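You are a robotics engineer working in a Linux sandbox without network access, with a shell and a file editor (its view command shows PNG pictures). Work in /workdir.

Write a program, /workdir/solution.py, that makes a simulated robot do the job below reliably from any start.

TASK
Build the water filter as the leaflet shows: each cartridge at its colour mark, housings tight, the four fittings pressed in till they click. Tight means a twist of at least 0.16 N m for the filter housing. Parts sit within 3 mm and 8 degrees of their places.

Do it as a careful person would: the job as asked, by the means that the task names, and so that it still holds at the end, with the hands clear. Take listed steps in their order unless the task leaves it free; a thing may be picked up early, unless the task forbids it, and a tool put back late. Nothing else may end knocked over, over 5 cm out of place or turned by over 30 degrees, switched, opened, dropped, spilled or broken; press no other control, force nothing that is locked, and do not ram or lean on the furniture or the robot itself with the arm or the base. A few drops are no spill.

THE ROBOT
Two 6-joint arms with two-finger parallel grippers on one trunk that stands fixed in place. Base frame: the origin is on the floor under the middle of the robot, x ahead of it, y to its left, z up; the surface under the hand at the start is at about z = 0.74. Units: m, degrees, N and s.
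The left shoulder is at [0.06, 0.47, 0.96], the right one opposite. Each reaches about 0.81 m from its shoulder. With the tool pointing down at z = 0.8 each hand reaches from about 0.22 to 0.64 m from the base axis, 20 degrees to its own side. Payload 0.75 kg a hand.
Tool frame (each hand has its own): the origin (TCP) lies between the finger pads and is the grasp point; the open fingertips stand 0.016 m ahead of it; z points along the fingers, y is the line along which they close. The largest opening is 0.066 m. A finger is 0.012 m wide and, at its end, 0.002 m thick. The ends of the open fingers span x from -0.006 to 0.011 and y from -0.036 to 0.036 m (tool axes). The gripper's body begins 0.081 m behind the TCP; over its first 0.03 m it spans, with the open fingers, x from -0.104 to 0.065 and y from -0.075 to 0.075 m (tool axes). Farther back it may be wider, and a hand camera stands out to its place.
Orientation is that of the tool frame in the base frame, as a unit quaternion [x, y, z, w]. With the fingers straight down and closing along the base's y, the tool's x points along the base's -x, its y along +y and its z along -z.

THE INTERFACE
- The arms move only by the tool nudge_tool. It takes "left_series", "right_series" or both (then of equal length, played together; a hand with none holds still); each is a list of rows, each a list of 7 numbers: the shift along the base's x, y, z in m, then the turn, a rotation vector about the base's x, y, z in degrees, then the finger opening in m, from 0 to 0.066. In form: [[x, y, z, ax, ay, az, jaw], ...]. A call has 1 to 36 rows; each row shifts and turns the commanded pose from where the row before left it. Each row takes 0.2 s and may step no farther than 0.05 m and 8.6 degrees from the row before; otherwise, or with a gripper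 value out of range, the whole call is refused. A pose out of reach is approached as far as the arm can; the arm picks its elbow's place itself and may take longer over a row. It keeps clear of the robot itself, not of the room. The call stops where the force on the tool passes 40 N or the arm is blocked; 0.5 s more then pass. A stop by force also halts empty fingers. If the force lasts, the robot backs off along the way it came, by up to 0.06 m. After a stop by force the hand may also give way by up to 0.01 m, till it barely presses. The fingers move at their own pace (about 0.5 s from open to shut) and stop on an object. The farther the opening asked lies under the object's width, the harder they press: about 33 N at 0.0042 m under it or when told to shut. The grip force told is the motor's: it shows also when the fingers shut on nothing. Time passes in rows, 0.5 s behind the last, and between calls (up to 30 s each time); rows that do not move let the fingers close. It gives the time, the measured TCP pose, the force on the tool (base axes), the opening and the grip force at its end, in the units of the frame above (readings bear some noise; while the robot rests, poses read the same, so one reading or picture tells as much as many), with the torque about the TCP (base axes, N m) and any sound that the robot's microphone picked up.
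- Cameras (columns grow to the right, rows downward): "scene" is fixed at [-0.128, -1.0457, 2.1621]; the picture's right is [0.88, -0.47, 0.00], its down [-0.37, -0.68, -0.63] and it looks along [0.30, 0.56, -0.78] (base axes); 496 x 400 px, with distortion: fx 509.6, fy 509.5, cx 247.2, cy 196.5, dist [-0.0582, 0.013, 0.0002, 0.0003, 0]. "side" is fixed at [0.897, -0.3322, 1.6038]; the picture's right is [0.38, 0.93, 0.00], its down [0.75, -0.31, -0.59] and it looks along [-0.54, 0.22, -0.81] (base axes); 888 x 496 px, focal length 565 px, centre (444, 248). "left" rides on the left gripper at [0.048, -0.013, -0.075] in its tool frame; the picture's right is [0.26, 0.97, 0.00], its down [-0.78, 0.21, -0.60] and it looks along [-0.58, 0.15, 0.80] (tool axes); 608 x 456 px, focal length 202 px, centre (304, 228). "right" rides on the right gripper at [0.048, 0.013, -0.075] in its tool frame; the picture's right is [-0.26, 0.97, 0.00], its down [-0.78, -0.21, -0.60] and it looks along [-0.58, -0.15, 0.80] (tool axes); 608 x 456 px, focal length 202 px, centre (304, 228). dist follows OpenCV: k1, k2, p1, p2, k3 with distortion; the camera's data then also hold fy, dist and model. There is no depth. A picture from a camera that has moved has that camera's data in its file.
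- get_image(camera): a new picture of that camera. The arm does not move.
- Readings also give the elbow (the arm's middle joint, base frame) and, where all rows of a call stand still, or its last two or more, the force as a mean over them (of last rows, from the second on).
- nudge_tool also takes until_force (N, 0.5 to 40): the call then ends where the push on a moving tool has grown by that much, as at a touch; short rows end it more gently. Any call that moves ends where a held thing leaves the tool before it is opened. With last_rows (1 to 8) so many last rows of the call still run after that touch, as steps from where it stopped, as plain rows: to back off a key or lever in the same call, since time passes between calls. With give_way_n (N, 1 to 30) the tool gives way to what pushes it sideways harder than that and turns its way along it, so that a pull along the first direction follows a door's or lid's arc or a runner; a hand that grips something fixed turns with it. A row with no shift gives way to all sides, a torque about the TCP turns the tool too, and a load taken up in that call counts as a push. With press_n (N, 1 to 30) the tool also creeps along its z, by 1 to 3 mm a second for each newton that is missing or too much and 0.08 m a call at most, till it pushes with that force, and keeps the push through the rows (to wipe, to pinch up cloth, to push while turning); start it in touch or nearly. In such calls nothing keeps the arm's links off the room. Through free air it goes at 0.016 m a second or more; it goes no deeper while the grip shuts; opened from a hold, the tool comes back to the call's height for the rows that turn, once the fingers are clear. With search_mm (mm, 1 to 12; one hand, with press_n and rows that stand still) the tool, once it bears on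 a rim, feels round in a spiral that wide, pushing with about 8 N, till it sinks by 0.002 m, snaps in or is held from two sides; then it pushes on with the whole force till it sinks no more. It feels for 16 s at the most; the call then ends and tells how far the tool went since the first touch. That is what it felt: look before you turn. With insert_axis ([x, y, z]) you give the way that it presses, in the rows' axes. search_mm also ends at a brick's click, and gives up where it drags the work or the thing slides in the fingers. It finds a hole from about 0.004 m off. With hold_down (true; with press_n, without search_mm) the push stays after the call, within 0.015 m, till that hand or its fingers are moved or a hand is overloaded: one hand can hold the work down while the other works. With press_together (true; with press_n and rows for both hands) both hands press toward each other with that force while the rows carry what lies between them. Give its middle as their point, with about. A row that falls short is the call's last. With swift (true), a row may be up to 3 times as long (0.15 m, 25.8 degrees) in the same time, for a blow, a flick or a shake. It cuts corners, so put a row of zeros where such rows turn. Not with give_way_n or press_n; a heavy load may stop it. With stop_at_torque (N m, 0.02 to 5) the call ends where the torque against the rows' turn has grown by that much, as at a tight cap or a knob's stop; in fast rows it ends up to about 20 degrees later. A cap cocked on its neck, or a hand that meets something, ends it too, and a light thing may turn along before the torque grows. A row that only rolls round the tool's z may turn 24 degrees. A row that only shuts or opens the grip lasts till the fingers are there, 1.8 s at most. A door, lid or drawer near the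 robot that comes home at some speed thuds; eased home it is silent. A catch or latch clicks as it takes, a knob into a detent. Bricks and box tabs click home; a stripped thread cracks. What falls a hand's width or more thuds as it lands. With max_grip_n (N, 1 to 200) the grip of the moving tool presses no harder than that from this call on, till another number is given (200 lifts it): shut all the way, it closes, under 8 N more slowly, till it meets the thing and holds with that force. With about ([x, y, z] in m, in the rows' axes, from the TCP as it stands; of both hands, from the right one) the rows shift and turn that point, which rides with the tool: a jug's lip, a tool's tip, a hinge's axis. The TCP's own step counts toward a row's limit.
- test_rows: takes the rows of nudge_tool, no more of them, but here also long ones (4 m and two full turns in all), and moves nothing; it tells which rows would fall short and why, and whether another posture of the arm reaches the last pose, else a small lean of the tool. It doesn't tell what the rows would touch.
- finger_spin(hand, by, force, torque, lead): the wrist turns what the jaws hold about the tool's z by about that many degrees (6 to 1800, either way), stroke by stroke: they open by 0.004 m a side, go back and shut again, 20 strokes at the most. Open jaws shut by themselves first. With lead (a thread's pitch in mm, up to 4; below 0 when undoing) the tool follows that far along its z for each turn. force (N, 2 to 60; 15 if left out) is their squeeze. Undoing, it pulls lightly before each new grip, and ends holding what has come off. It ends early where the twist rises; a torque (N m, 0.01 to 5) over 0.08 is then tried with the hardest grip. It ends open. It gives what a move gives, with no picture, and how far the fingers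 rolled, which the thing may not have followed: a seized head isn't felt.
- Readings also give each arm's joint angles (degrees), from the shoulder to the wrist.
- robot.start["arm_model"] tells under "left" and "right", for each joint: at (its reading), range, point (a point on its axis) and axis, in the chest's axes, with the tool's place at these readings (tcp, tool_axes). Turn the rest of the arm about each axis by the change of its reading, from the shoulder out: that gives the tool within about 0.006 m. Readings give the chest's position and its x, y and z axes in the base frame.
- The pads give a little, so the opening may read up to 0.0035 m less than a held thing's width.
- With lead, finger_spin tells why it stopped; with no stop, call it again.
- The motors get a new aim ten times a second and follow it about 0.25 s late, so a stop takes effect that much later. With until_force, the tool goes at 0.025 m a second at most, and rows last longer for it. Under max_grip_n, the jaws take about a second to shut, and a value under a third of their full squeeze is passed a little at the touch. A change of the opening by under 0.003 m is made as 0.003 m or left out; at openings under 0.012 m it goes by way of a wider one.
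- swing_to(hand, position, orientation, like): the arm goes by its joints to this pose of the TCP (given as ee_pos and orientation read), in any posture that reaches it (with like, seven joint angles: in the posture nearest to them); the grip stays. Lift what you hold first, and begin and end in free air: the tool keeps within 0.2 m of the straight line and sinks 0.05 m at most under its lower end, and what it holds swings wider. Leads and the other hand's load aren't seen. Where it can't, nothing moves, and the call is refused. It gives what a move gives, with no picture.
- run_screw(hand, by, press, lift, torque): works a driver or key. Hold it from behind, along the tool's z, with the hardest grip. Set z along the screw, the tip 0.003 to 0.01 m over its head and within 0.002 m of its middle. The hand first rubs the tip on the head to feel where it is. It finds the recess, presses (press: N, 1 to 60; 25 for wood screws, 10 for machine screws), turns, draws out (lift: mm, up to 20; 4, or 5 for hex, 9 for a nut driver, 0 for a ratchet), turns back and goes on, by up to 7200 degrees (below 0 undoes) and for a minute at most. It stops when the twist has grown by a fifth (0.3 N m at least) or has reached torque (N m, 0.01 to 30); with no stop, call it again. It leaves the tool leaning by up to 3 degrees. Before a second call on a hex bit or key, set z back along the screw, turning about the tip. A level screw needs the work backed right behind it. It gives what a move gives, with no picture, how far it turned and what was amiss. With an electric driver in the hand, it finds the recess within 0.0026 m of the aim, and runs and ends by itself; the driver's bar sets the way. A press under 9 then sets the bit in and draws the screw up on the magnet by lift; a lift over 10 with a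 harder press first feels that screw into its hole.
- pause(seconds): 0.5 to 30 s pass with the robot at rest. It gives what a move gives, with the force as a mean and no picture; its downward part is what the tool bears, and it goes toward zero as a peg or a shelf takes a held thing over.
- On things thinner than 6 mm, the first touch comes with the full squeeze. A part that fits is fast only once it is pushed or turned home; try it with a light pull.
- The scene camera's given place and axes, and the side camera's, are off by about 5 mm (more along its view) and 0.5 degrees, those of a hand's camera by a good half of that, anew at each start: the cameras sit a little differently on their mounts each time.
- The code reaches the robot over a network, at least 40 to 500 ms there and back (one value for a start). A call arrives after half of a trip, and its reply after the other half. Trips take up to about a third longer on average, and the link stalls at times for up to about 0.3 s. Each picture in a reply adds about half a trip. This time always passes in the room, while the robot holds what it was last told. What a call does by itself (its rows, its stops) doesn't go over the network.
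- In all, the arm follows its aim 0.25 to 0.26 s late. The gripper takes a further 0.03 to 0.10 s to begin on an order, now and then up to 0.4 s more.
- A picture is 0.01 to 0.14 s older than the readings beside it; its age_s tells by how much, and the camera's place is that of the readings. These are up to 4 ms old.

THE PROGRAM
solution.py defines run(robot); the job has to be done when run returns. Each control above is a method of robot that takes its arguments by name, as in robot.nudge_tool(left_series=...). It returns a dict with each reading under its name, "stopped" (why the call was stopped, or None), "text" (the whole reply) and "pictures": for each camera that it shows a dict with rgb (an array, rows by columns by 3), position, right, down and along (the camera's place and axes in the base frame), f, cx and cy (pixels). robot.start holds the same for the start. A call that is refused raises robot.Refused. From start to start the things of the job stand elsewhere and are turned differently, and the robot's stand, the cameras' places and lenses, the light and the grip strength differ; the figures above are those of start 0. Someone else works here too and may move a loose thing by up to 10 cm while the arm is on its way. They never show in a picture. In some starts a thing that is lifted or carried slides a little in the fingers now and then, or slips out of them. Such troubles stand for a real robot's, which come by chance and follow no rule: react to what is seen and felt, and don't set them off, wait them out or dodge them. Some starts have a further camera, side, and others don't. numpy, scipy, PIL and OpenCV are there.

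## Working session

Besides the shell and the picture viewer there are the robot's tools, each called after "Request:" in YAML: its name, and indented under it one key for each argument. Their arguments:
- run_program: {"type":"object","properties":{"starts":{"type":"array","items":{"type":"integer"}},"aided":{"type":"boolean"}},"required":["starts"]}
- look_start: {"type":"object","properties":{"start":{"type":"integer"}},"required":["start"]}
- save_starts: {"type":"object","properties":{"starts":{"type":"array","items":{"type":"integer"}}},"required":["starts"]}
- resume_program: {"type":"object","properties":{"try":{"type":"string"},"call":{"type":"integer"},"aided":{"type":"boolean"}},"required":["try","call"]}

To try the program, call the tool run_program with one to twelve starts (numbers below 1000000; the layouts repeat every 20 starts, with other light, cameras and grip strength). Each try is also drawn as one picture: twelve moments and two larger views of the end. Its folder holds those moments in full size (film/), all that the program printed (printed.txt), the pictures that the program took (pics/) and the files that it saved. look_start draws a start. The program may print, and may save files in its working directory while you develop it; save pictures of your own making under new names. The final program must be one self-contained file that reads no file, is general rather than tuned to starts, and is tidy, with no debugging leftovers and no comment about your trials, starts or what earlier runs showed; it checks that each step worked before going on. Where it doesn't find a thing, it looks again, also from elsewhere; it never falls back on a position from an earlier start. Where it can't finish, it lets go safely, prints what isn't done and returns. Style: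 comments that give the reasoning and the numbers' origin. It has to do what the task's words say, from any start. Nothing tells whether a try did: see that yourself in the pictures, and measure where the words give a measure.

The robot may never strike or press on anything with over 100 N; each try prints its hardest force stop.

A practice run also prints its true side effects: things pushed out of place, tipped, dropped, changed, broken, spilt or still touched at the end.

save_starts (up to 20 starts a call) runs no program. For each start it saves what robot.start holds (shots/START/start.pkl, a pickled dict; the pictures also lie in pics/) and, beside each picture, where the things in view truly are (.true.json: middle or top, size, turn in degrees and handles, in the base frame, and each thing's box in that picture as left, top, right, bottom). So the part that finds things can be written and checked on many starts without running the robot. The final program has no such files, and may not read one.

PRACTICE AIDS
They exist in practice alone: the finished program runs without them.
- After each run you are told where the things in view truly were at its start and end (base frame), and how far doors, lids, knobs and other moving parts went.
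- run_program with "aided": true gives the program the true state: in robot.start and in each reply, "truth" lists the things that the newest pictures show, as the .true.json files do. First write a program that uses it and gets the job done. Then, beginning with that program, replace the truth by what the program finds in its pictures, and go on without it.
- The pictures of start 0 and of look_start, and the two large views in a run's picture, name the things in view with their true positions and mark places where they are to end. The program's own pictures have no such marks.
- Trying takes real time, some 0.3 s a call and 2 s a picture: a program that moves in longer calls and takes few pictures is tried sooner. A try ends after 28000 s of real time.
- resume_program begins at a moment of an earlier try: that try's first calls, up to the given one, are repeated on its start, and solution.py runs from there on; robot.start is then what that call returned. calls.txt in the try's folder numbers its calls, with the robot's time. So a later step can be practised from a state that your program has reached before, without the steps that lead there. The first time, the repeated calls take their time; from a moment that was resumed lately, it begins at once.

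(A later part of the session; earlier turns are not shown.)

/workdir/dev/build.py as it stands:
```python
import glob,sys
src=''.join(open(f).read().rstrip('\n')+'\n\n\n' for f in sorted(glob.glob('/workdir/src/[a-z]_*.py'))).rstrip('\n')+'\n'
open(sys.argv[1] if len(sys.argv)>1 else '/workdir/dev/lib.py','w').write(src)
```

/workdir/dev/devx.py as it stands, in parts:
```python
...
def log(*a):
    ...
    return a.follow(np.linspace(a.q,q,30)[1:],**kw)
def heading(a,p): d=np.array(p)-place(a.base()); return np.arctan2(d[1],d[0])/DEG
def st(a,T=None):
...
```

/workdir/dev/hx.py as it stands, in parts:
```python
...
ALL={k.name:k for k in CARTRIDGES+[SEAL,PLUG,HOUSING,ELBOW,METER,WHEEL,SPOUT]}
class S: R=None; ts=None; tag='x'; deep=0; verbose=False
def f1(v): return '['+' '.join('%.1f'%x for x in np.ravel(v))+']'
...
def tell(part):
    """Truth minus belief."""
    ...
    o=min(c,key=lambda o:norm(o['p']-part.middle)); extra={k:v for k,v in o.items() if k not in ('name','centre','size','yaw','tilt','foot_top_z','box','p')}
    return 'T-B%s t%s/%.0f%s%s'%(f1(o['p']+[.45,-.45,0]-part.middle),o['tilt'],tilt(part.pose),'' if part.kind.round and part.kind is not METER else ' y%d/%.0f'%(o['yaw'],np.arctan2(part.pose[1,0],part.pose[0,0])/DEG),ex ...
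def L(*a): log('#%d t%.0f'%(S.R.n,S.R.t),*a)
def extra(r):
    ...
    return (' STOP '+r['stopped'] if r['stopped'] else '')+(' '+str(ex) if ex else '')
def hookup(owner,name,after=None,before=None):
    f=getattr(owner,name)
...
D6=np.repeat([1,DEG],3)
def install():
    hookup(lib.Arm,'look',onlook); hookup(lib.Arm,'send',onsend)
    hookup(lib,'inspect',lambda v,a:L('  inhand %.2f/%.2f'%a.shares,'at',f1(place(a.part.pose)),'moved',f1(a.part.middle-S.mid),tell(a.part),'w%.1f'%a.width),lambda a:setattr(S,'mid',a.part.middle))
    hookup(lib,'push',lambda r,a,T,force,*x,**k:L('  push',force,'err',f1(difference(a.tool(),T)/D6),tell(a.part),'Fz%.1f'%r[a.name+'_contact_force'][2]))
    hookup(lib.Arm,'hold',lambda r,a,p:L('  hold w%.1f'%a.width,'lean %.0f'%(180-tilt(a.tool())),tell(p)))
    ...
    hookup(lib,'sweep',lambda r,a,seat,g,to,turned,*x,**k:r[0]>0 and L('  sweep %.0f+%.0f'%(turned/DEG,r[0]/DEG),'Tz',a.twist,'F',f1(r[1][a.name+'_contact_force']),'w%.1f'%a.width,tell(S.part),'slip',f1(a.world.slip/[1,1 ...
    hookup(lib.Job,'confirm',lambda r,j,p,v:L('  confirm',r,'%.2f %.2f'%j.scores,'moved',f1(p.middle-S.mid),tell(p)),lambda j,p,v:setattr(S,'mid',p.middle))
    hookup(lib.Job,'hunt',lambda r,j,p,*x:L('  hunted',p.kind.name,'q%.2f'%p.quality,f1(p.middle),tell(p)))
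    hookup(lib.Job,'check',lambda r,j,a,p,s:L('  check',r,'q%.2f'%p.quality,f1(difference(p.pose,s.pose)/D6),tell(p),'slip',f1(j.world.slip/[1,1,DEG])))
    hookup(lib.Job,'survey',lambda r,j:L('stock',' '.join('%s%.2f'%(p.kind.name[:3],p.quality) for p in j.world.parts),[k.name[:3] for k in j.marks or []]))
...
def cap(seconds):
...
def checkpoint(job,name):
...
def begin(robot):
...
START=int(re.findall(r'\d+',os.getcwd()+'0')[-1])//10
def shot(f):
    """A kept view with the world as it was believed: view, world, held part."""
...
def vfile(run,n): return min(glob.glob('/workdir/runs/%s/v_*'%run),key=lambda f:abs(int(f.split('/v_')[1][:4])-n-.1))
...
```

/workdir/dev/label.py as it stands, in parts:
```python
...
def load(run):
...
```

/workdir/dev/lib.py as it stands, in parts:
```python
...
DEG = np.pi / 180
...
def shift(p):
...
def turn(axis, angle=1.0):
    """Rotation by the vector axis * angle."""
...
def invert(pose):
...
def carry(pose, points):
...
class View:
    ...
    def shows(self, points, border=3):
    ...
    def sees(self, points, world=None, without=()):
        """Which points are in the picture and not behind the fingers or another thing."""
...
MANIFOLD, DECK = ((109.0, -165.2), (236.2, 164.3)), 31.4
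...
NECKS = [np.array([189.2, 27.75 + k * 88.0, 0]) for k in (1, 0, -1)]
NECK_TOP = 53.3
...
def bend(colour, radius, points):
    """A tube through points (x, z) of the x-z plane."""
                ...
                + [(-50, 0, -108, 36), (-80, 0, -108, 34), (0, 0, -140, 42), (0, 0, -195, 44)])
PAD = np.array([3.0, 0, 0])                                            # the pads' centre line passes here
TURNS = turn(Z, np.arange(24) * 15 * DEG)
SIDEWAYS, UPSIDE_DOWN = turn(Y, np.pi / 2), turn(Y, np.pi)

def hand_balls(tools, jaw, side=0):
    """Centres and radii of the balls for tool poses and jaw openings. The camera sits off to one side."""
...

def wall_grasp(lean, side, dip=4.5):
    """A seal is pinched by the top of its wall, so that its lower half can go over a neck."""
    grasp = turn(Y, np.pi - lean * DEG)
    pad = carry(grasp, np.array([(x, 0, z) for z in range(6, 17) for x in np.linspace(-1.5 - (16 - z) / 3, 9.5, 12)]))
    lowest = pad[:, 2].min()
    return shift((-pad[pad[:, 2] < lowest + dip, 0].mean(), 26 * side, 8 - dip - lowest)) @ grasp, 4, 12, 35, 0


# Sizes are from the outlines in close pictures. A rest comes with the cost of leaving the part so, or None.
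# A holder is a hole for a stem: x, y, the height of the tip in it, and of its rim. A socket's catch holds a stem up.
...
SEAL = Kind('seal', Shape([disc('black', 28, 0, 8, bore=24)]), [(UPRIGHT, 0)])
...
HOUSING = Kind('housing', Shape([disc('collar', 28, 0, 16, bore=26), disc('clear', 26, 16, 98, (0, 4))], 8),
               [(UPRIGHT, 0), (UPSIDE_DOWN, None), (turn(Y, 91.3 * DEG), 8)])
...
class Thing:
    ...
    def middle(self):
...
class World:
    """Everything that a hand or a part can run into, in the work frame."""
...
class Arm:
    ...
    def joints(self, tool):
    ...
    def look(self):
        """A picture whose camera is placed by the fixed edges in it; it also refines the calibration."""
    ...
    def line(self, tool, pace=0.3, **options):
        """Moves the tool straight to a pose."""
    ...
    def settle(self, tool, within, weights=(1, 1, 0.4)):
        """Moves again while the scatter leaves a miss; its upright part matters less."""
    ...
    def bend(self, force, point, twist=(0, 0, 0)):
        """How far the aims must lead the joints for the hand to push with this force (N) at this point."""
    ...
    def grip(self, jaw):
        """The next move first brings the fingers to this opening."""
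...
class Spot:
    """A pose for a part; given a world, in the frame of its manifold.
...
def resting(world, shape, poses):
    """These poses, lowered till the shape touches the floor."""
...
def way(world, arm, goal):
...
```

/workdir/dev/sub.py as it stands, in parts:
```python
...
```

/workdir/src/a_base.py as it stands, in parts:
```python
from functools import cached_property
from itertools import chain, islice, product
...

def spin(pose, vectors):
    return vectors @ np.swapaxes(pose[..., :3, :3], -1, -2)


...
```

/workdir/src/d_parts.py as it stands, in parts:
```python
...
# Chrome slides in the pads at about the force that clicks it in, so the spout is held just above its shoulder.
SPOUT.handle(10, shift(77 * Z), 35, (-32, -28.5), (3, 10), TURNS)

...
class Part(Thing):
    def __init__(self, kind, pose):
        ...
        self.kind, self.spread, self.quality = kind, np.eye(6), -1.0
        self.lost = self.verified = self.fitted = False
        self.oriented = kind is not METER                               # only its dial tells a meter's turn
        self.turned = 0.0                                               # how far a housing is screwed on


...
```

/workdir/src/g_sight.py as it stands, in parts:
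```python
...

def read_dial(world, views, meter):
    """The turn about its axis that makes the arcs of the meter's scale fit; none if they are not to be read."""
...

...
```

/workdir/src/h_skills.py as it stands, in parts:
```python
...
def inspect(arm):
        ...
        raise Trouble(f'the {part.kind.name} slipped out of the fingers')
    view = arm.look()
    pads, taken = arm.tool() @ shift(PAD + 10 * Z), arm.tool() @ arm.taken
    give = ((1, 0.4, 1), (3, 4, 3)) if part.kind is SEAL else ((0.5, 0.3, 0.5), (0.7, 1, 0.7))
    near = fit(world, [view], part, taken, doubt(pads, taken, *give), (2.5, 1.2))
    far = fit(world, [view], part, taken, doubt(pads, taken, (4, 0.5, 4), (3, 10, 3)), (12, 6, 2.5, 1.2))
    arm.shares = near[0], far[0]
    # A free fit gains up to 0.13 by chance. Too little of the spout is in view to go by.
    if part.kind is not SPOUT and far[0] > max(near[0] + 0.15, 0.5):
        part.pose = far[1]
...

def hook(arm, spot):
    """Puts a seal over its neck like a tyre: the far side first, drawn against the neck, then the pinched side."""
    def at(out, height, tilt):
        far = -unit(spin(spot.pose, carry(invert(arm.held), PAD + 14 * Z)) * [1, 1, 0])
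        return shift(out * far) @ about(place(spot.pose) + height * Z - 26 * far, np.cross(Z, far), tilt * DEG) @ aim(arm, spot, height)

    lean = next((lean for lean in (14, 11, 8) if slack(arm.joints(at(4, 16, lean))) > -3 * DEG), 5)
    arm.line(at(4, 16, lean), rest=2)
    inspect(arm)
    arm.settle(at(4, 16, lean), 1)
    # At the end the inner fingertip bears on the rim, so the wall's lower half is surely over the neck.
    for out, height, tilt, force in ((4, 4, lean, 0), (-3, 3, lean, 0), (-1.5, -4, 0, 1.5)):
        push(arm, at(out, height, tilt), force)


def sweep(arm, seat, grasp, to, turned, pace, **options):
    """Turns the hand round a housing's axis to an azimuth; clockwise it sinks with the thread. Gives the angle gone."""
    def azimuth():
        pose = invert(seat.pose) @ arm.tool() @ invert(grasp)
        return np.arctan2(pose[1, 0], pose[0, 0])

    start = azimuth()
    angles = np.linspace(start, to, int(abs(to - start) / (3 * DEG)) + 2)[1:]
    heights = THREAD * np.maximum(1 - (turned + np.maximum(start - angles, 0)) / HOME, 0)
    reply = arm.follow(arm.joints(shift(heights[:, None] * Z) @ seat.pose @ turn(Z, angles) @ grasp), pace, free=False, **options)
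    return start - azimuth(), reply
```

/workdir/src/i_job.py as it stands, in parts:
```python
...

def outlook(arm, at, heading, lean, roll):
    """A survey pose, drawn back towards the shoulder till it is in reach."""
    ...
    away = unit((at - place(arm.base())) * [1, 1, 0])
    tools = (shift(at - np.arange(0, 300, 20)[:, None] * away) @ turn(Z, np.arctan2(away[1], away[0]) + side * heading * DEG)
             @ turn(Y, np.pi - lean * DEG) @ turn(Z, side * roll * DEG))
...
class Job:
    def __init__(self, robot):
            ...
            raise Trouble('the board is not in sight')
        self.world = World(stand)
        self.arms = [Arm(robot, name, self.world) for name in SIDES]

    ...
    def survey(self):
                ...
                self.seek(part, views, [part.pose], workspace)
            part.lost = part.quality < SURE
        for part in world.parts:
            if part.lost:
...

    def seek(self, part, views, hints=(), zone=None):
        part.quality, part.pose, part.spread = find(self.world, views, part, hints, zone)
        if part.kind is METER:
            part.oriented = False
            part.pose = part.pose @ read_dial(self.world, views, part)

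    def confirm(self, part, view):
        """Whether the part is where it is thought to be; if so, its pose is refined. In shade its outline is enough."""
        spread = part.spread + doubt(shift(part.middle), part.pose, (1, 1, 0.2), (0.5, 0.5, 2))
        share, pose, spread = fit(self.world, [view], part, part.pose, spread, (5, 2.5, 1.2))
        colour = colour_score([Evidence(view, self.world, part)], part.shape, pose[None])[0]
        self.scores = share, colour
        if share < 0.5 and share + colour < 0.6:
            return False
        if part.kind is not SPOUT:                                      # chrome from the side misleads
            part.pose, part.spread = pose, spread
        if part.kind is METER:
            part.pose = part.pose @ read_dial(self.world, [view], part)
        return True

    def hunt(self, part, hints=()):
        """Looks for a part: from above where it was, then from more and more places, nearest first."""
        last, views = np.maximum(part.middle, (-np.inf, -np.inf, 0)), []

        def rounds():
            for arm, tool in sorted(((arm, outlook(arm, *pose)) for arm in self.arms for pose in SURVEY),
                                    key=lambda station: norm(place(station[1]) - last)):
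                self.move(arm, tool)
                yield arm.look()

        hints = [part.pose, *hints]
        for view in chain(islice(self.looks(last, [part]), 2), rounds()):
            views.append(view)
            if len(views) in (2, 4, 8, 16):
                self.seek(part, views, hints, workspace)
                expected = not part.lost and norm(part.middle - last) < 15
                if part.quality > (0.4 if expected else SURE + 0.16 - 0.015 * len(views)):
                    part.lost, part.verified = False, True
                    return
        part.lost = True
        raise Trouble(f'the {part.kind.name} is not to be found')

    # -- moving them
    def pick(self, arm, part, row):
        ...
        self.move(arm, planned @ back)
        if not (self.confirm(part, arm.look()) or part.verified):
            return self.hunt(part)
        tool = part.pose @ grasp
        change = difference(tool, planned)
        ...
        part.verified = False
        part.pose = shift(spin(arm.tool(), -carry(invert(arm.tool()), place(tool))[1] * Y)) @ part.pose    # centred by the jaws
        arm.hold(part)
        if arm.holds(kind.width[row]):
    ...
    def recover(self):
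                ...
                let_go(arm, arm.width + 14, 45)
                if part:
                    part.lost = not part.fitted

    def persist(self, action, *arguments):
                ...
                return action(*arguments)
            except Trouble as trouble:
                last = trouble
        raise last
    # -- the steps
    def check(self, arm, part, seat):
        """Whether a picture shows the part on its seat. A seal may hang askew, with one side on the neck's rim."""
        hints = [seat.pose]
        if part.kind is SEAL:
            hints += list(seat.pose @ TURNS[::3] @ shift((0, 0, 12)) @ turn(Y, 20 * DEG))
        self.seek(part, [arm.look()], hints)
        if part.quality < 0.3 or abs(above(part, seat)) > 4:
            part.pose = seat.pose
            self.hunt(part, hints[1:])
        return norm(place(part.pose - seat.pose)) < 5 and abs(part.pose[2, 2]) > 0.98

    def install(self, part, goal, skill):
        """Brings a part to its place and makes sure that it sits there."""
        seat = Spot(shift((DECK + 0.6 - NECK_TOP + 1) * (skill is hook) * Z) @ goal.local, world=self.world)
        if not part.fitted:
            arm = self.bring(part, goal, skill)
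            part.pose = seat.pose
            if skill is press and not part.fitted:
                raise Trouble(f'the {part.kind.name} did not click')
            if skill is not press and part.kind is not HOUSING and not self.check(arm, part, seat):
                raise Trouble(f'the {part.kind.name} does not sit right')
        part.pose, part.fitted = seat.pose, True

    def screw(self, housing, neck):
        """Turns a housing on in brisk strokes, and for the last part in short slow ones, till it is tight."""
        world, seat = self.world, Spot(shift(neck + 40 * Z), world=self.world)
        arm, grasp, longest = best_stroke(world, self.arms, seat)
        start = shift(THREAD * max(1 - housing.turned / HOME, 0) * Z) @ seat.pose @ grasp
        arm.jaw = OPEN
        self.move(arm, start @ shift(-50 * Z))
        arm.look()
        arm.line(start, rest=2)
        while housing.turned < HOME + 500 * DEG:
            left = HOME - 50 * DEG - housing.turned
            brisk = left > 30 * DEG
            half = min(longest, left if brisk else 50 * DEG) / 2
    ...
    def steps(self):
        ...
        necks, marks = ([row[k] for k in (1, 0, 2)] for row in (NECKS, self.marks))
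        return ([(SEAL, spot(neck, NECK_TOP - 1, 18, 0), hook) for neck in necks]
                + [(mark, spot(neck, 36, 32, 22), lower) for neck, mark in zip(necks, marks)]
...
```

```bash
cd /workdir && cat > /tmp/e1.py <<'EOF'
import sys;sys.path.insert(0,'/workdir/dev')
from sub import *
sub('src/d_parts.py',
("""for x in np.linspace(-1.5 - (16 - z) / 3, 9.5, 12)]))""","""for x in np.linspace(-(16 - z) / 3, 7, 12)]))"""),
("""    return shift((-pad[pad[:, 2] < lowest + dip, 0].mean(), 26 * side, 8 - dip - lowest)) @ grasp, 4, 12, 35, 0""",
 """    return shift((-pad[pad[:, 2] < lowest + dip, 0].mean(), 25.7 * side, 8 - dip - lowest)) @ grasp, 4, 12, 35, 0"""))
EOF
cp dev/lib.py /tmp/lib_old.py; python3 /tmp/e1.py; python3 dev/build.py; python3 - <<'EOF'
import sys;sys.path.insert(0,'/workdir/dev'); sys.path.insert(0,'/tmp')
import lib,lib_old,numpy as np
for L in (lib_old,lib):
    for k,lean in enumerate(range(-60,61,15)):
        g=L.SEAL.grasps[2*k,0]; c,r=L.hand_balls(g,4.0)
        print(lean,L.carry(L.invert(g),4*L.Z).round(1),'lowest %.1f'%(c[:,2]-r).min(),end=' | ')
    print()
EOF
python3 dev/sealin.py | grep first | sort -k5 | cut -c1-150
```

```text
-60 [ -2.8 -26.   12.7] lowest -36.5 | -45 [ -2.2 -26.   14.6] lowest 1.7 | -30 [ -0.3 -26.   16.1] lowest 3.9 | -15 [  2.  -26.   16.4] lowest 3.7 | 0 [  3.7 -26.   15.5] lowest 3.5 | 15 [  5.4 -26.   16.6] lowest 3.7 | 30 [  7.5 -26.   16.6] lowest 3.9 | 45 [  9.1 -26.   15.7] lowest 3.9 | 60 [  9.8 -26.   14.4] lowest -3.6 | 
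-60 [ -1.2 -25.7  13. ] lowest -37.8 | -45 [ -0.5 -25.7  14.8] lowest 0.6 | -30 [  1.1 -25.7  16. ] lowest 3.1 | -15 [  2.2 -25.7  16.1] lowest 3.3 | 0 [  3.2 -25.7  15.5] lowest 3.5 | 15 [  4.2 -25.7  16.2] lowest 3.1 | 30 [  5.4 -25.7  16.4] lowest 2.6 | 45 [  6.4 -25.7  15.9] lowest 2.1 | 60 [  7.3 -25.7  14.5] lowest -5.8 | 
start7 0070 first lean 15 true centre in tool [3.6 -25.7 15.3] belief [4.7 -25.9 16.4] tilt 3 [0.056, 0.056, 0.008]
start1 0090 first lean 15 true centre in tool [4.4 25.6 16.2] belief [6.8 26.9 17.0] tilt 4 [0.056, 0.056, 0.008]
start14 0064 first lean 16 true centre in tool [3.2 -25.8 14.8] belief [7.2 -25.6 16.0] tilt 6 [0.056, 0.056, 0.008]
start14 0070 first lean 16 true centre in tool [3.5 -25.2 15.2] belief [7.4 -25.5 16.3] tilt 4 [0.056, 0.056, 0.008]
start0 0096 first lean 16 true centre in tool [3.9 -25.2 15.6] belief [8.0 -26.4 17.0] tilt 4 [0.056, 0.056, 0.008]
start5 0047 first lean 16 true centre in tool [4.1 -25.5 16.9] belief [7.7 -26.4 16.3] tilt 1 [0.056, 0.056, 0.008]
start0 0046 first lean 30 true centre in tool [0.2 25.3 17.1] belief [-1.4 25.5 17.0] tilt 2 [0.056, 0.056, 0.008]
start0 0046 first lean 30 true centre in tool [0.4 25.1 16.5] belief [-1.5 25.7 16.4] tilt 2 [0.056, 0.056, 0.008]
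start1 0051 first lean 30 true centre in tool [1.2 -25.7 16.0] belief [0.2 -25.9 16.0] tilt 1 [0.056, 0.056, 0.008]
start2 0064 first lean 30 true centre in tool [1.2 -25.7 16.4] belief [1.3 -25.7 16.8] tilt 1 [0.056, 0.056, 0.008]
start7 0046 first lean 30 true centre in tool [1.5 -24.7 13.5] belief [-0.1 -26.4 15.0] tilt 5 [0.056, 0.056, 0.008]
start12 0067 first lean 30 true centre in tool [5.6 25.6 14.6] belief [6.0 26.7 16.2] tilt 4 [0.056, 0.056, 0.008]
start14 0047 first lean 30 true centre in tool [6.1 -26.2 16.6] belief [7.9 -25.8 15.9] tilt 3 [0.056, 0.056, 0.008]
start1 0105 first lean 30 true centre in tool [6.2 -25.4 16.7] belief [8.6 -26.4 16.4] tilt 4 [0.056, 0.056, 0.008]
start7 0096 first lean 30 true centre in tool [6.6 -25.8 16.5] belief [7.5 -26.3 16.6] tilt 3 [0.056, 0.056, 0.008]
start14 0102 first lean 31 true centre in tool [4.9 -25.6 15.1] belief [6.0 -26.5 16.5] tilt 5 [0.056, 0.056, 0.008]
start14 0082 first lean 31 true centre in tool [5.0 -25.7 16.3] belief [9.3 -26.2 17.1] tilt 6 [0.056, 0.056, 0.008]
start14 0047 first lean 31 true centre in tool [6.2 -26.3 16.5] belief [7.2 -25.6 16.9] tilt 3 [0.056, 0.056, 0.008]
start2 0081 first lean 31 true centre in tool [6.3 26.1 15.4] belief [7.7 26.3 15.8] tilt 6 [0.056, 0.056, 0.008]
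start0 0071 first lean 31 true centre in tool [6.7 -25.8 17.5] belief [8.5 -25.9 17.1] tilt 2 [0.056, 0.056, 0.008]
start2 0046 first lean 31 true centre in tool [7.1 -25.6 17.4] belief [9.7 -27.3 16.1] tilt 6 [0.056, 0.056, 0.008]
start12 0048 first lean 32 true centre in tool [6.8 25.3 17.6] belief [10.3 27.0 16.5] tilt 1 [0.056, 0.056, 0.008]
start12 0090 first lean 35 true centre in tool [3.7 25.3 12.1] belief [5.0 25.7 16.1] tilt 20 [0.056, 0.056, 0.008]
start12 0112 first lean 40 true centre in tool [-4.4 -25.1 15.3] belief [-1.8 -25.0 15.8] tilt 24 [0.056, 0.056, 0.008]
start1 0073 first lean 43 true centre in tool [11.4 -26.5 17.6] belief [10.7 -25.1 15.5] tilt 19 [0.056, 0.056, 0.008]
start9 0090 first lean 43 true centre in tool [5.0 -25.4 11.0] belief [9.1 -25.5 14.2] tilt 21 [0.056, 0.056, 0.008]
start11 0144 first lean 46 true centre in tool [8.1 -25.6 15.0] belief [9.9 -26.1 16.0] tilt 2 [0.056, 0.056, 0.008]
start9 0047 first lean 46 true centre in tool [8.1 -26.1 15.1] belief [9.0 -26.9 14.8] tilt 4 [0.056, 0.056, 0.008]
start11 0046 first lean 46 true centre in tool [8.5 -25.8 15.5] belief [10.2 -26.5 16.4] tilt 6 [0.056, 0.056, 0.008]
start11 0107 first lean 49 true centre in tool [7.1 -26.1 13.8] belief [7.3 -26.5 15.3] tilt 19 [0.056, 0.056, 0.008]
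start9 0117 first lean 57 true centre in tool [3.8 24.9 12.2] belief [7.5 26.0 15.8] tilt 25 [0.056, 0.056, 0.008]
start11 0133 first lean 68 true centre in tool [-1.4 -25.2 15.0] belief [-1.0 -25.6 16.3] tilt 34 [0.056, 0.056, 0.008]
```

```bash
cd /workdir && cat > /tmp/e2.py <<'EOF'
import sys;sys.path.insert(0,'/workdir/dev')
from sub import *
cut('src/d_parts.py','def wall_grasp','# Sizes are from','''def wall_grasp(lean, side):
    """A seal is pinched by the upper 4.5 mm of its wall, so that the rest can go over a neck.

    It centres itself on the pinch, which lies towards the lower corner of a leaning fingertip.
    """
    corner = 5 * np.sin(lean * DEG)
    tip = shift((corner, 25.7 * side, 3.5 + abs(corner))) @ turn(Y, np.pi - lean * DEG)
    return tip @ shift(-FINGERTIP), 4, 12, 35, 0


''')
sub('src/d_parts.py',("PAD = np.array([3.0, 0, 0])                                            # the pads' centre line passes here\n",
"PAD = np.array([3.0, 0, 0])                                            # the pads' centre line passes here\nFINGERTIP = np.array([3.6, 0, 16])\n"))
EOF
python3 /tmp/e2.py; python3 dev/build.py; python3 - <<'EOF'
import sys;sys.path.insert(0,'/workdir/dev'); sys.path.insert(0,'/tmp')
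import lib,lib_old,numpy as np
for L in (lib,):
    for k,lean in enumerate(range(-60,61,15)):
        g=L.SEAL.grasps[2*k,0]; c,r=L.hand_balls(g,4.0)
        print(lean,L.carry(L.invert(g),4*L.Z).round(1),'lowest %.1f'%(c[:,2]-r)[r<5].min(),end=' | ')
    print()
EOF
```

```text
-60 [ -1.9 -25.7  14.2] lowest 3.7 | -45 [ -1.  -25.7  15.6] lowest 3.8 | -30 [  0.4 -25.7  16.5] lowest 3.8 | -15 [  2.1 -25.7  16.4] lowest 3.7 | 0 [  3.6 -25.7  15.5] lowest 3.5 | 15 [  5.1 -25.7  16.4] lowest 3.5 | 30 [  6.8 -25.7  16.5] lowest 3.4 | 45 [  8.2 -25.7  15.6] lowest 3.3 | 60 [  9.1 -25.7  14.2] lowest 3.1 | 
```

```bash
cd /workdir && cat > /tmp/e3.py <<'EOF'
import sys;sys.path.insert(0,'/workdir/dev')
from sub import *
sub('src/d_parts.py',("shift((corner, 25.7 * side","shift((0.85 * corner, 25.7 * side"),("FINGERTIP = np.array([3.6, 0, 16])","FINGERTIP = np.array([3.4, 0, 16])"),
 ("(-32, -28.5), (3, 10)","(-27.5, -24), (3, 10)"),
 ("        self.lost = self.verified = self.fitted = False\n","        self.lost = self.verified = self.fitted = False\n        self.misses = 0                                                 # how often it was not where it seemed to be\n"))
sub('src/h_skills.py',
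("""    pads, taken = arm.tool() @ shift(PAD + 10 * Z), arm.tool() @ arm.taken
    give = ((1, 0.4, 1), (3, 4, 3)) if part.kind is SEAL else ((0.5, 0.3, 0.5), (0.7, 1, 0.7))
    near = fit(world, [view], part, taken, doubt(pads, taken, *give), (2.5, 1.2))
""","""    pads, taken = arm.tool() @ shift(PAD + 10 * Z), arm.tool() @ arm.taken
    give = doubt(pads, taken, (0.5, 0.3, 0.5), (0.7, 1, 0.7))
    if part.kind is SEAL:                                               # it droops from the pinch
        pinch = axes(np.cross(pads[:3, 1], taken[:3, 2]), pads[:3, 1], taken[:3, 2], place(pads))
        give = doubt(pinch, taken, (0.5, 0.3, 1.2), (2.5, 3, 0.7))
    near = fit(world, [view], part, taken, give, (2.5, 1.2))
"""),
("max(near[0] + 0.15, 0.5)","max(near[0] + 0.15, 0.4 if part.kind is SEAL else 0.5)"))
cut('src/h_skills.py','def hook','def sweep','''def hook(arm, spot):
    """Puts a seal over its neck like a tyre: the far side first, drawn against the neck, then the pinched side."""
    def at(out, height, tilt):
        far = -unit(spin(spot.pose, carry(invert(arm.held), FINGERTIP)) * [1, 1, 0])
        return shift(out * far + height * Z) @ about(place(spot.pose) + 24 * far, np.cross(Z, far), tilt * DEG) @ aim(arm, spot)

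    lean = next((lean for lean in (18, 14, 11) if slack(arm.joints(at(4, 8, lean))) > -3 * DEG), 8)
    for _ in range(3):
        arm.line(at(4, 8, lean), rest=2)
        inspect(arm)
        arm.settle(at(4, 8, lean), 1)
        # The far side dips only so far that the flanks stay above the rim.
        for out, height, tilt, force in ((4, -lean / 4, lean, 0), (-2, -lean / 4, lean, 0), (-1, -5, 0, 1.5)):
            push(arm, at(out, height, tilt), force)
        # Now the inner fingertip bears on the rim; if the seal does instead, the fingertip is 3.5 mm higher.
        centres, radii = hand_balls(arm.tool(), arm.width)
        if (centres[:, 2] - radii)[radii < 5].min() < NECK_TOP + 2.2:
            break


def tamp(arm, seat):
    """A seal can cock and jam on its way down; the fingertips, astride the neck, push it on."""
    tool = shift(place(seat.pose) + 12 * Z - carry(arm.tool(), FINGERTIP)) @ arm.tool()
    arm.grip(51)
    arm.line(shift(22 * Z) @ tool, rest=2)
    arm.settle(shift(22 * Z) @ tool, 1)
    arm.world.jolt(0.5)
    arm.line(tool, 0.15, rest=2, free=False, bend=arm.bend(-2 * Z, place(seat.pose)))
    arm.line(shift(45 * Z) @ tool, rest=2)


''')
cut('src/i_job.py','    def seek','    # -- moving them','''    def seek(self, part, views, hints=(), zone=None):
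        part.quality, part.pose, part.spread = find(self.world, views, part, hints, zone)
        if part.kind is METER:
            part.oriented = False
            part.pose = part.pose @ read_dial(self.world, views, part)
        if part.kind is SPOUT and part.pose[2, 2] > 0.95:                # a hole fixes its stem better than pictures do
            for holder in SPOUT_HOLDERS:
                pose = holder_spot(self.world, holder, turn(Z, heading(part.pose))).pose @ about(8 * Z, Y, 4 * DEG)
                if norm(place(pose - part.pose)) < 8:
                    part.pose = pose

    def confirm(self, part, view):
        """Whether the part is where it is thought to be; if so, its pose is refined."""
        if not still_there(self.world, view, part):
            return False
        spread = part.spread + doubt(shift(part.middle), part.pose, (1, 1, 0.2), (0.5, 0.5, 2))
        if part.kind is not SPOUT:                                      # chrome from the side misleads
            _, part.pose, part.spread = fit(self.world, [view], part, part.pose, spread, (5, 2.5, 1.2))
        if part.kind is METER:
            part.pose = part.pose @ read_dial(self.world, [view], part)
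        return True

    def hunt(self, part, hints=()):
        """Looks for a part: from above where it was, then from more and more places, nearest first."""
        last, views = np.maximum(part.middle, (-np.inf, -np.inf, 0)), []

        def rounds():
            for arm, tool in sorted(((arm, outlook(arm, *pose)) for arm in self.arms for pose in SURVEY),
                                    key=lambda station: norm(place(station[1]) - last)):
                self.move(arm, tool)
                yield arm.look()

        hints = [part.pose, *hints]
        for view in chain(islice(self.looks(last, [part]), 2), rounds()):
            views.append(view)
            if len(views) in (2, 4, 8, 16):
                self.seek(part, views, hints, workspace)
                found = part.quality > SURE + 0.16 - 0.015 * len(views)
                if not found and (part.misses < 2 or len(views) == 16):
                    # In shade, or white on white, only an outline shows. That will do where the part is expected.
                    self.seek(part, views[:2], hints)
                    found = any(still_there(self.world, view, part) for view in views[:2])
                if found:
                    part.lost, part.verified = False, True
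                    return
        part.lost = True
        raise Trouble(f'the {part.kind.name} is not to be found')

''')
sub('src/a_base.py',("def spin(pose, vectors):","""def heading(pose):
    return np.arctan2(pose[1, 0], pose[0, 0])


def spin(pose, vectors):"""))
sub('src/h_skills.py',("""        pose = invert(seat.pose) @ arm.tool() @ invert(grasp)
        return np.arctan2(pose[1, 0], pose[0, 0])
""","""        return heading(invert(seat.pose) @ arm.tool() @ invert(grasp))
"""))
sub('src/i_job.py',("def outlook(arm, at, heading, lean, roll):","def outlook(arm, at, swing, lean, roll):"),("side * heading * DEG","side * swing * DEG"),
 ("            part.lost = part.quality < SURE\n","            if part.quality < SURE:\n                part.lost, part.misses = True, 2\n"),
 ("""                if part:
                    part.lost = not part.fitted
""","""                if part and not part.fitted:
                    part.lost, part.misses = True, part.misses + 1
"""),
 ("""        part.pose = shift(spin(arm.tool(), -carry(invert(arm.tool()), place(tool))[1] * Y)) @ part.pose    # centred by the jaws
""","""        # The jaws centre a part between them; a seal also rolls till the pinch is on its diameter.
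        miss = place(arm.tool() - tool)
        part.pose = shift(miss * [1, 1, 0] if kind is SEAL else miss @ tool[:3, 1] * tool[:3, 1]) @ part.pose
"""))
sub('src/g_sight.py',("def read_dial(","""def still_there(world, view, part):
    \"\"\"Whether the part's outline fits where it is thought to be, and not clearly better a little way off.\"\"\"
    evidence, scores = [Evidence(view, world, part)], []
    for reach, sizes in ((1, (5, 2.5, 1.2)), (10, (20, 10, 5, 2.5, 1.2))):
        spread = part.spread + doubt(shift(part.middle), part.pose, (reach, reach, 0.2), (0.5, 0.5, 1 + reach))
        share, pose, _ = fit(world, [view], part, part.pose, spread, sizes)
        scores.append(share + 0.2 * colour_score(evidence, part.shape, pose[None])[0])
    world.scores = scores
    return scores[0] > max(0.3, scores[1] - 0.15)


def read_dial("""))
EOF
python3 /tmp/e3.py && python3 dev/build.py && sed -i 's/def heading(a,p)/def bearing(a,p)/' dev/devx.py && cat > dev/conftest.py <<'EOF'
from hx import *
from truthworld import kind_of
rng=np.random.default_rng(1); out=[]
runs=sorted(glob.glob('/workdir/runs/029_start*')+glob.glob('/workdir/runs/028_start*'))[int(sys.argv[1])::2]
for run in runs:
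    calls=[int(l.split()[0][1:]) for l in open(run+'/log.txt') if ' confirm ' in l]
    for n in calls:
        try: v,W,held=shot(vfile(run.split('/')[-1],n))
        except Exception as e: continue
        if held: continue
        for rank,p in enumerate(sorted([p for p in W.parts if not p.fitted],key=lambda p:norm(p.middle-carry(v.tool,40*Z)))[:4]):
            c=[o for o in v.things if kind_of(o) is p.kind]
            vis=v.sees(carry(p.pose,p.shape.skin),W,[p]).mean()
            if not c or norm(p.middle-v.eye)>280 or vis<.3: continue
            o=min(c,key=lambda o:norm(o['p']-p.middle))
            if norm(o['p']-p.middle)>4: continue
            home=p.pose
            def score(pose):
                p.pose=pose; p.spread=doubt(shift(p.middle),pose,(.8,.8,.5),(1,1,2))
                still_there(W,v,p); return (*W.scores,colour_score([Evidence(v,W,p)],p.shape,pose[None])[0],v.sees(carry(pose,p.shape.skin),W,[p]).mean(),norm(p.middle-v.eye))
            out.append((p.kind.name,rank,0,*score(home),run.split('/')[-1],n))
            for _ in range(30):
                d=rng.uniform(12,60); g=resting(W,p.shape,shift(d*spin(turn(Z,rng.uniform(0,7)),X))@home)
                pts=carry(g,p.shape.skin)
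                if abs(g[2,3]-home[2,3])<2 and W.distance(pts,without=[p],ground=9).min()>0 and v.sees(pts).mean()>.4:
                    out.append((p.kind.name,rank,d,*score(g),run.split('/')[-1],n)); break
            p.pose=home
pickle.dump(out,open('/tmp/conf%s.pkl'%sys.argv[1],'wb'))
EOF
cd dev; time (python3 conftest.py 0 & python3 conftest.py 1; wait); python3 - <<'EOF'
import pickle,numpy as np
o=pickle.load(open('/tmp/conf0.pkl','rb'))+pickle.load(open('/tmp/conf1.pkl','rb'))
ok=lambda r:r[3]>max(.3,r[4]-.15)
for nm,sel in (('target',lambda r:r[1]==0),('neigh',lambda r:r[1]>0)):
    T=[r for r in o if sel(r) and r[2]==0]; F=[r for r in o if sel(r) and r[2]>0]
    print(nm,len(T),'false rej',sum(not ok(r) for r in T),len(F),'false acc',sum(ok(r) for r in F))
    if nm=='target':
        for r in T:
            if not ok(r): print('  FR',r[0],np.round(r[3:8],2),r[8:])
        for r in F:
            if ok(r): print('  FA',r[0],'%.0f'%r[2],np.round(r[3:8],2),r[8:])
    else:
        for vis in (.3,.6,.8):
          for a,b in ((.15,-.2),(.2,-.3),(.25,-.3),(.3,-.4),(.3,-.2),(1,-.5)):
            g=lambda r:r[3]<a and r[5]<b and r[6]>vis
            print(vis,a,b,sum(map(g,T)),sum(map(g,F)),end=' | ')
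          print()
EOF
```

```text
target 125 false rej 8 123 false acc 0
  FR plug [  0.28   0.28  -0.36   1.   130.33] ('028_start0', 251)
  FR plug [  0.29   0.32  -0.32   1.   129.18] ('028_start0', 257)
  FR plug [  0.29   0.31  -0.39   1.   129.46] ('028_start0', 263)
  FR plug [  0.3    0.31  -0.31   1.   130.53] ('028_start0', 269)
  FR plug [  0.29   0.32  -0.32   1.   129.8 ] ('028_start0', 287)
  FR plug [  0.29   0.31  -0.44   1.   129.4 ] ('028_start0', 293)
  FR plug [  0.3    0.31  -0.46   1.   129.45] ('028_start0', 299)
  FR plug [  0.27   0.29  -0.47   1.   129.76] ('028_start0', 329)
neigh 155 false rej 7 155 false acc 2
0.3 0.15 -0.2 1 120 | 0.3 0.2 -0.3 1 108 | 0.3 0.25 -0.3 1 108 | 0.3 0.3 -0.4 1 92 | 0.3 0.3 -0.2 1 122 | 0.3 1 -0.5 0 77 | 
0.6 0.15 -0.2 0 94 | 0.6 0.2 -0.3 0 87 | 0.6 0.25 -0.3 0 87 | 0.6 0.3 -0.4 0 75 | 0.6 0.3 -0.2 0 95 | 0.6 1 -0.5 0 66 | 
0.8 0.15 -0.2 0 75 | 0.8 0.2 -0.3 0 70 | 0.8 0.25 -0.3 0 70 | 0.8 0.3 -0.4 0 60 | 0.8 0.3 -0.2 0 76 | 0.8 1 -0.5 0 55 | 
real	0m33.827s
user	0m54.267s
sys	0m0.525s
```

```bash
cd /workdir && cat > /tmp/e4.py <<'EOF'
import sys;sys.path.insert(0,'/workdir/dev')
from sub import *
sub('src/g_sight.py',("def still_there(","def presence("),
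 ("Whether the part's outline fits where it is thought to be, and not clearly better a little way off.","How well the part's outline fits where it is thought to be; nil if it fits clearly better a little way off."),
 ("    world.scores = scores\n    return scores[0] > max(0.3, scores[1] - 0.15)\n","    return scores[0] * (scores[0] > scores[1] - 0.15)\n"))
sub('src/i_job.py',("if not still_there(self.world, view, part):","if presence(self.world, view, part) < 0.3:"),
 ("any(still_there(self.world, view, part) for view in views[:2])","any(presence(self.world, view, part) > 0.3 for view in views[:2])"),
 ("""        if not (self.confirm(part, arm.look()) or part.verified):
            return self.hunt(part)
""","""        view = arm.look()
        if not (self.confirm(part, view) or part.verified):
            return self.hunt(part)
        for other in self.world.parts:
            if other is not part and self.gone(other, view):
                return self.hunt(other)
"""),
 ("    def hunt(self, part, hints=()):","""    def gone(self, part, view):
        \"\"\"Whether a loose part ought to be in plain view and is not: someone may have put it in the hand's way.\"\"\"
        return (not (part.fitted or part.verified or part.lost) and norm(part.middle - view.eye) < 280
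                and view.sees(carry(part.pose, part.shape.skin), self.world, [part]).mean() > 0.6
                and colour_score([Evidence(view, self.world, part)], part.shape, part.pose[None])[0] < -0.2
                and presence(self.world, view, part) < 0.2)

    def hunt(self, part, hints=()):"""))
cut('src/i_job.py','    def check(','    def screw(','''    def check(self, arm, part, seat):
        """Makes sure by pictures that the part is on its seat. A seal may hang askew at the top of the neck."""
        def seated():
            return norm(part.middle - carry(seat.pose, part.shape.middle)) < 5 and abs(part.pose[2, 2]) > 0.98

        def glance():
            self.seek(part, [arm.look()], [seat.pose, *askew])
            return part.quality > 0.3 and seated()

        askew = [seat.pose @ yaw @ shift(up * Z) @ turn(Y, tilt * DEG)
                 for yaw in TURNS[::3] for up, tilt in ((16, 20), (14, 9)) if part.kind is SEAL]
        if glance():
            return
        if part.kind is SEAL:
            tamp(arm, seat)
            if glance():
                return
        part.pose = seat.pose
        self.hunt(part, askew)
        if not seated():
            raise Trouble(f'the {part.kind.name} does not sit right')

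    def install(self, part, goal, skill):
        """Brings a part to its place and makes sure that it sits there. A seal drops from the rim to the deck."""
        seat = Spot(shift((DECK - NECK_TOP) * Z) @ goal.local, world=self.world) if skill is hook else goal
        if not part.fitted:
            arm = self.bring(part, goal, skill)
            part.pose = seat.pose
            if skill is press and not part.fitted:
                raise Trouble(f'the {part.kind.name} did not click')
            if skill is not press and part.kind is not HOUSING:
                self.check(arm, part, seat)
        part.pose, part.fitted = seat.pose, True

''')
sub('src/i_job.py',("spot(neck, NECK_TOP - 1, 18, 0)","spot(neck, NECK_TOP, 17, 0)"),
 ("            except Trouble as trouble:\n                last = trouble","            except self.faults as trouble:\n                last = trouble"),
 ("        self.world = World(stand)\n","        self.world, self.faults = World(stand), (Trouble, robot.Refused)\n"))
sub('src/h_skills.py',("    arm.shares = near[0], far[0]\n",""))
open('/workdir/src/i_job.py','a').write('''
    def retire(self):
        """Leaves the hands empty and clear of the work. A part for which no place is found goes straight down."""
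        if any(arm.part for arm in self.arms):
            with suppress(*self.faults):
                self.persist(self.recover)
        for arm in self.arms:
            with suppress(*self.faults):
                if arm.part:
                    arm.line(aim(arm, Spot(resting(self.world, arm.part.shape, arm.part.pose))), may_stop=True, until_force=15)
                    let_go(arm, arm.width + 14, 45)
                self.persist(self.park, arm)


def run(robot):
    job, steps = None, None
    try:
        job = Job(robot)
        job.survey()
        steps = job.steps()
        while steps:
            job.do(*steps[0])
            steps.pop(0)
        print('The filter is built.')
    except (Trouble, robot.Refused) as trouble:
        print(f'Stopped: {trouble}. Not done:', ', '.join(step[0].name for step in steps) if steps else 'everything')
    if job:
        job.retire()
''')
sub('src/a_base.py',("from functools import","from contextlib import suppress\nfrom functools import"))
# harness
sub('dev/hx.py',("L('  inhand %.2f/%.2f'%a.shares,","L('  inhand','/'.join('%.2f'%x for x in S.fits[-2:]),"),
 ("L('  confirm',r,'%.2f %.2f'%j.scores,","L('  confirm',r,'%.2f'%S.pres,"),
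 ("    hookup(lib.Job,'check',lambda r,j,a,p,s:L('  check',r,","    hookup(lib,'fit',lambda r,*a,**k:setattr(S,'fits',S.fits[-1:]+[r[0]])); hookup(lib,'presence',lambda r,*a:setattr(S,'pres',r))\n"
  "    hookup(lib.Job,'gone',lambda r,j,p,v:r and L('  GONE',p.kind.name,tell(p)))\n"
  "    hookup(lib,'tamp',lambda r,a,s:L('  tamped',tell(S.part)),lambda a,s:L('  TAMP q%.2f'%S.part.quality,f1(difference(S.part.pose,s.pose)/D6),tell(S.part)))\n"
  "    hookup(lib.Job,'check',lambda r,j,a,p,s:L('  check',"),
 ("verbose=False","verbose=False; fits=[]"),
 ("tell(a.part),'Fz%.1f'%r[a.name+'_contact_force'][2]))","tell(a.part),'Fz%.1f'%r[a.name+'_contact_force'][2],'tip %.1f'%tip(a) if a.part.kind is SEAL else ''))"),
 ("def L(*a):","def tip(a): c,r=hand_balls(a.tool(),a.width); return (c[:,2]-r)[r<5].min()-NECK_TOP\ndef L(*a):"),
 ("'' if part.kind.round and part.kind is not METER else","'' if part.kind.round and part.kind not in (METER,HOUSING) else"))
EOF
python3 /tmp/e4.py && python3 dev/build.py && cd dev && cat > /tmp/t.py <<'EOF'
import sys;sys.path.insert(0,'/workdir/dev')
from hx import *
from truthworld import kind_of
for run in sorted(glob.glob('/workdir/runs/029_start*')):
    lines=open(run+'/log.txt').read().split('\n')
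    for k,l in enumerate(lines):
        if 'let go' in l:
            n=int(l.split()[0][1:])+1
            f=glob.glob(run+'/v_%04d_sea*'%n)
            if not f: continue
            v,W,_=shot(f[0]); 
            p=min((p for p in W.parts if p.kind is SEAL and not p.fitted),key=lambda p:norm(p.middle-place(v.tool)))
            if p.middle[2]<30: continue
            neck=min(NECKS,key=lambda c:norm(c-p.middle)); seat=W.manifold@shift(neck+DECK*Z)
            askew=[seat @ yaw @ shift(up * Z) @ turn(Y, tilt * DEG) for yaw in TURNS[::3] for up, tilt in ((16, 20), (14, 9))]
            t=time.time(); q,pose,_=find(W,[v],p,[seat,*askew]); 
            o=min((o for o in v.things if kind_of(o) is SEAL),key=lambda o:norm(o['p']-p.middle))
            m=carry(pose,p.shape.middle)
            print(run[-7:],n,'q%.2f'%q,'z%.1f t%.0f'%(m[2],tilt(pose)),'true z%.1f t%d'%(o['p'][2],o['tilt']),f1(o['p']-m),'%.1fs'%(time.time()-t))
EOF
python3 /tmp/t.py
```

```text
_start0 55 q0.49 z35.4 t0 true z36.0 t0 [0.4 0.3 0.6] 0.5s
_start1 61 q0.62 z49.3 t9 true z50.0 t12 [-0.2 0.0 0.7] 0.7s
_start1 83 q0.79 z35.4 t0 true z36.0 t0 [-1.9 1.6 0.6] 0.5s
_start1 99 q0.74 z35.4 t0 true z36.0 t0 [-1.8 0.3 0.6] 0.6s
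_start1 115 q0.71 z47.4 t6 true z49.0 t7 [-1.9 2.1 1.6] 0.6s
start11 57 q0.58 z51.2 t20 true z52.0 t20 [-2.3 -1.2 0.8] 0.6s
start11 119 q0.36 z50.7 t35 true z52.0 t35 [-2.5 0.2 1.3] 0.5s
start12 57 q0.79 z37.1 t7 true z36.0 t0 [-0.5 -0.2 -1.1] 0.5s
start12 78 q0.75 z51.1 t20 true z52.0 t22 [-1.9 0.6 0.9] 0.4s
start12 99 q0.77 z49.6 t16 true z52.0 t16 [-1.9 0.8 2.4] 0.5s
start12 122 q0.95 z49.6 t27 true z52.0 t29 [0.2 0.7 2.4] 0.6s
start14 58 q0.95 z35.4 t0 true z36.0 t0 [-0.5 0.4 0.6] 0.4s
start14 73 q0.42 z35.4 t0 true z36.0 t0 [-0.9 0.6 0.6] 0.4s
start14 93 q0.79 z37.7 t8 true z36.0 t0 [-1.0 0.1 -1.7] 0.4s
_start2 57 q0.91 z35.4 t0 true z36.0 t0 [-0.1 0.7 0.6] 0.4s
_start2 74 q0.54 z35.4 t0 true z36.0 t0 [-0.4 0.5 0.6] 0.4s
_start2 94 q0.91 z34.6 t2 true z36.0 t0 [-1.2 -0.3 1.4] 0.4s
_start5 56 q0.56 z35.4 t0 true z36.0 t0 [-0.3 0.1 0.6] 0.4s
_start9 59 q0.47 z50.6 t25 true z52.0 t25 [-2.2 1.7 1.4] 0.6s
_start9 100 q0.44 z51.2 t20 true z52.0 t26 [-4.3 3.1 0.8] 0.6s
_start9 127 q0.65 z50.0 t36 true z51.0 t36 [-3.2 -1.5 1.0] 0.5s
```

```bash
cd /workdir && cp -r src bak/src_c9a && cat > solution.py <<'EOF'
import sys;sys.path.insert(0,'/workdir/dev')
from hx import *
def run(robot):
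    install(); cap(2300); K=START%20
    tight=lib.Job.tight
    def ramp(job,arm,seat,grasp,az,housing):
        ok=tight(job,arm,seat,grasp,az,housing); L('  tight',ok)
        if ok and K in (0,5,11):
            for k in range(1,9):
                lib.sweep(arm,seat,grasp,az-(3+4*k)*DEG,housing.turned,0.2,rest=4,may_stop=True,max_grip_n={0:20,5:200,11:14}[K])
                L('   ramp',k,arm.twist,f1(difference(arm.tool(),seat.pose@turn(Z,az)@grasp)/D6))
                if k%2==0: arm.look(); L('   ',tell(housing),f1(job.world.slip/[1,1,DEG]))
        return ok
    lib.Job.tight=ramp
    press=lib.press
    def twisting(arm,spot):
        press(arm,spot)
        if K in (6,16) and arm.part.fitted and arm.part.kind is not WHEEL:
            L('   before',tell(arm.part),arm.twist); T=arm.tool()
            for a in (6,0):
                arm.line(about(place(spot.pose),Z,a*DEG)@T,0.15,free=False,may_stop=True); L('   turned',a,tell(arm.part),arm.twist)
    lib.press=twisting
    job=lib.Job(begin(robot)); S.tag='survey'; job.survey(); checkpoint(job,'0')
    plan={0:[0,3,6,9,15],5:[1,4,7,10,15],9:[2,5,8,11],11:[0,3,6,9],18:[1,4,7,10],
          1:[0,1,2,15,14,13,12],2:[0,1,2,15,14,13,12],12:[0,1,2,15,12,13,14]}.get(K,[12,13,14,15,0,1,2])
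    steps(job,plan)
EOF
```

```text
(no output)
```

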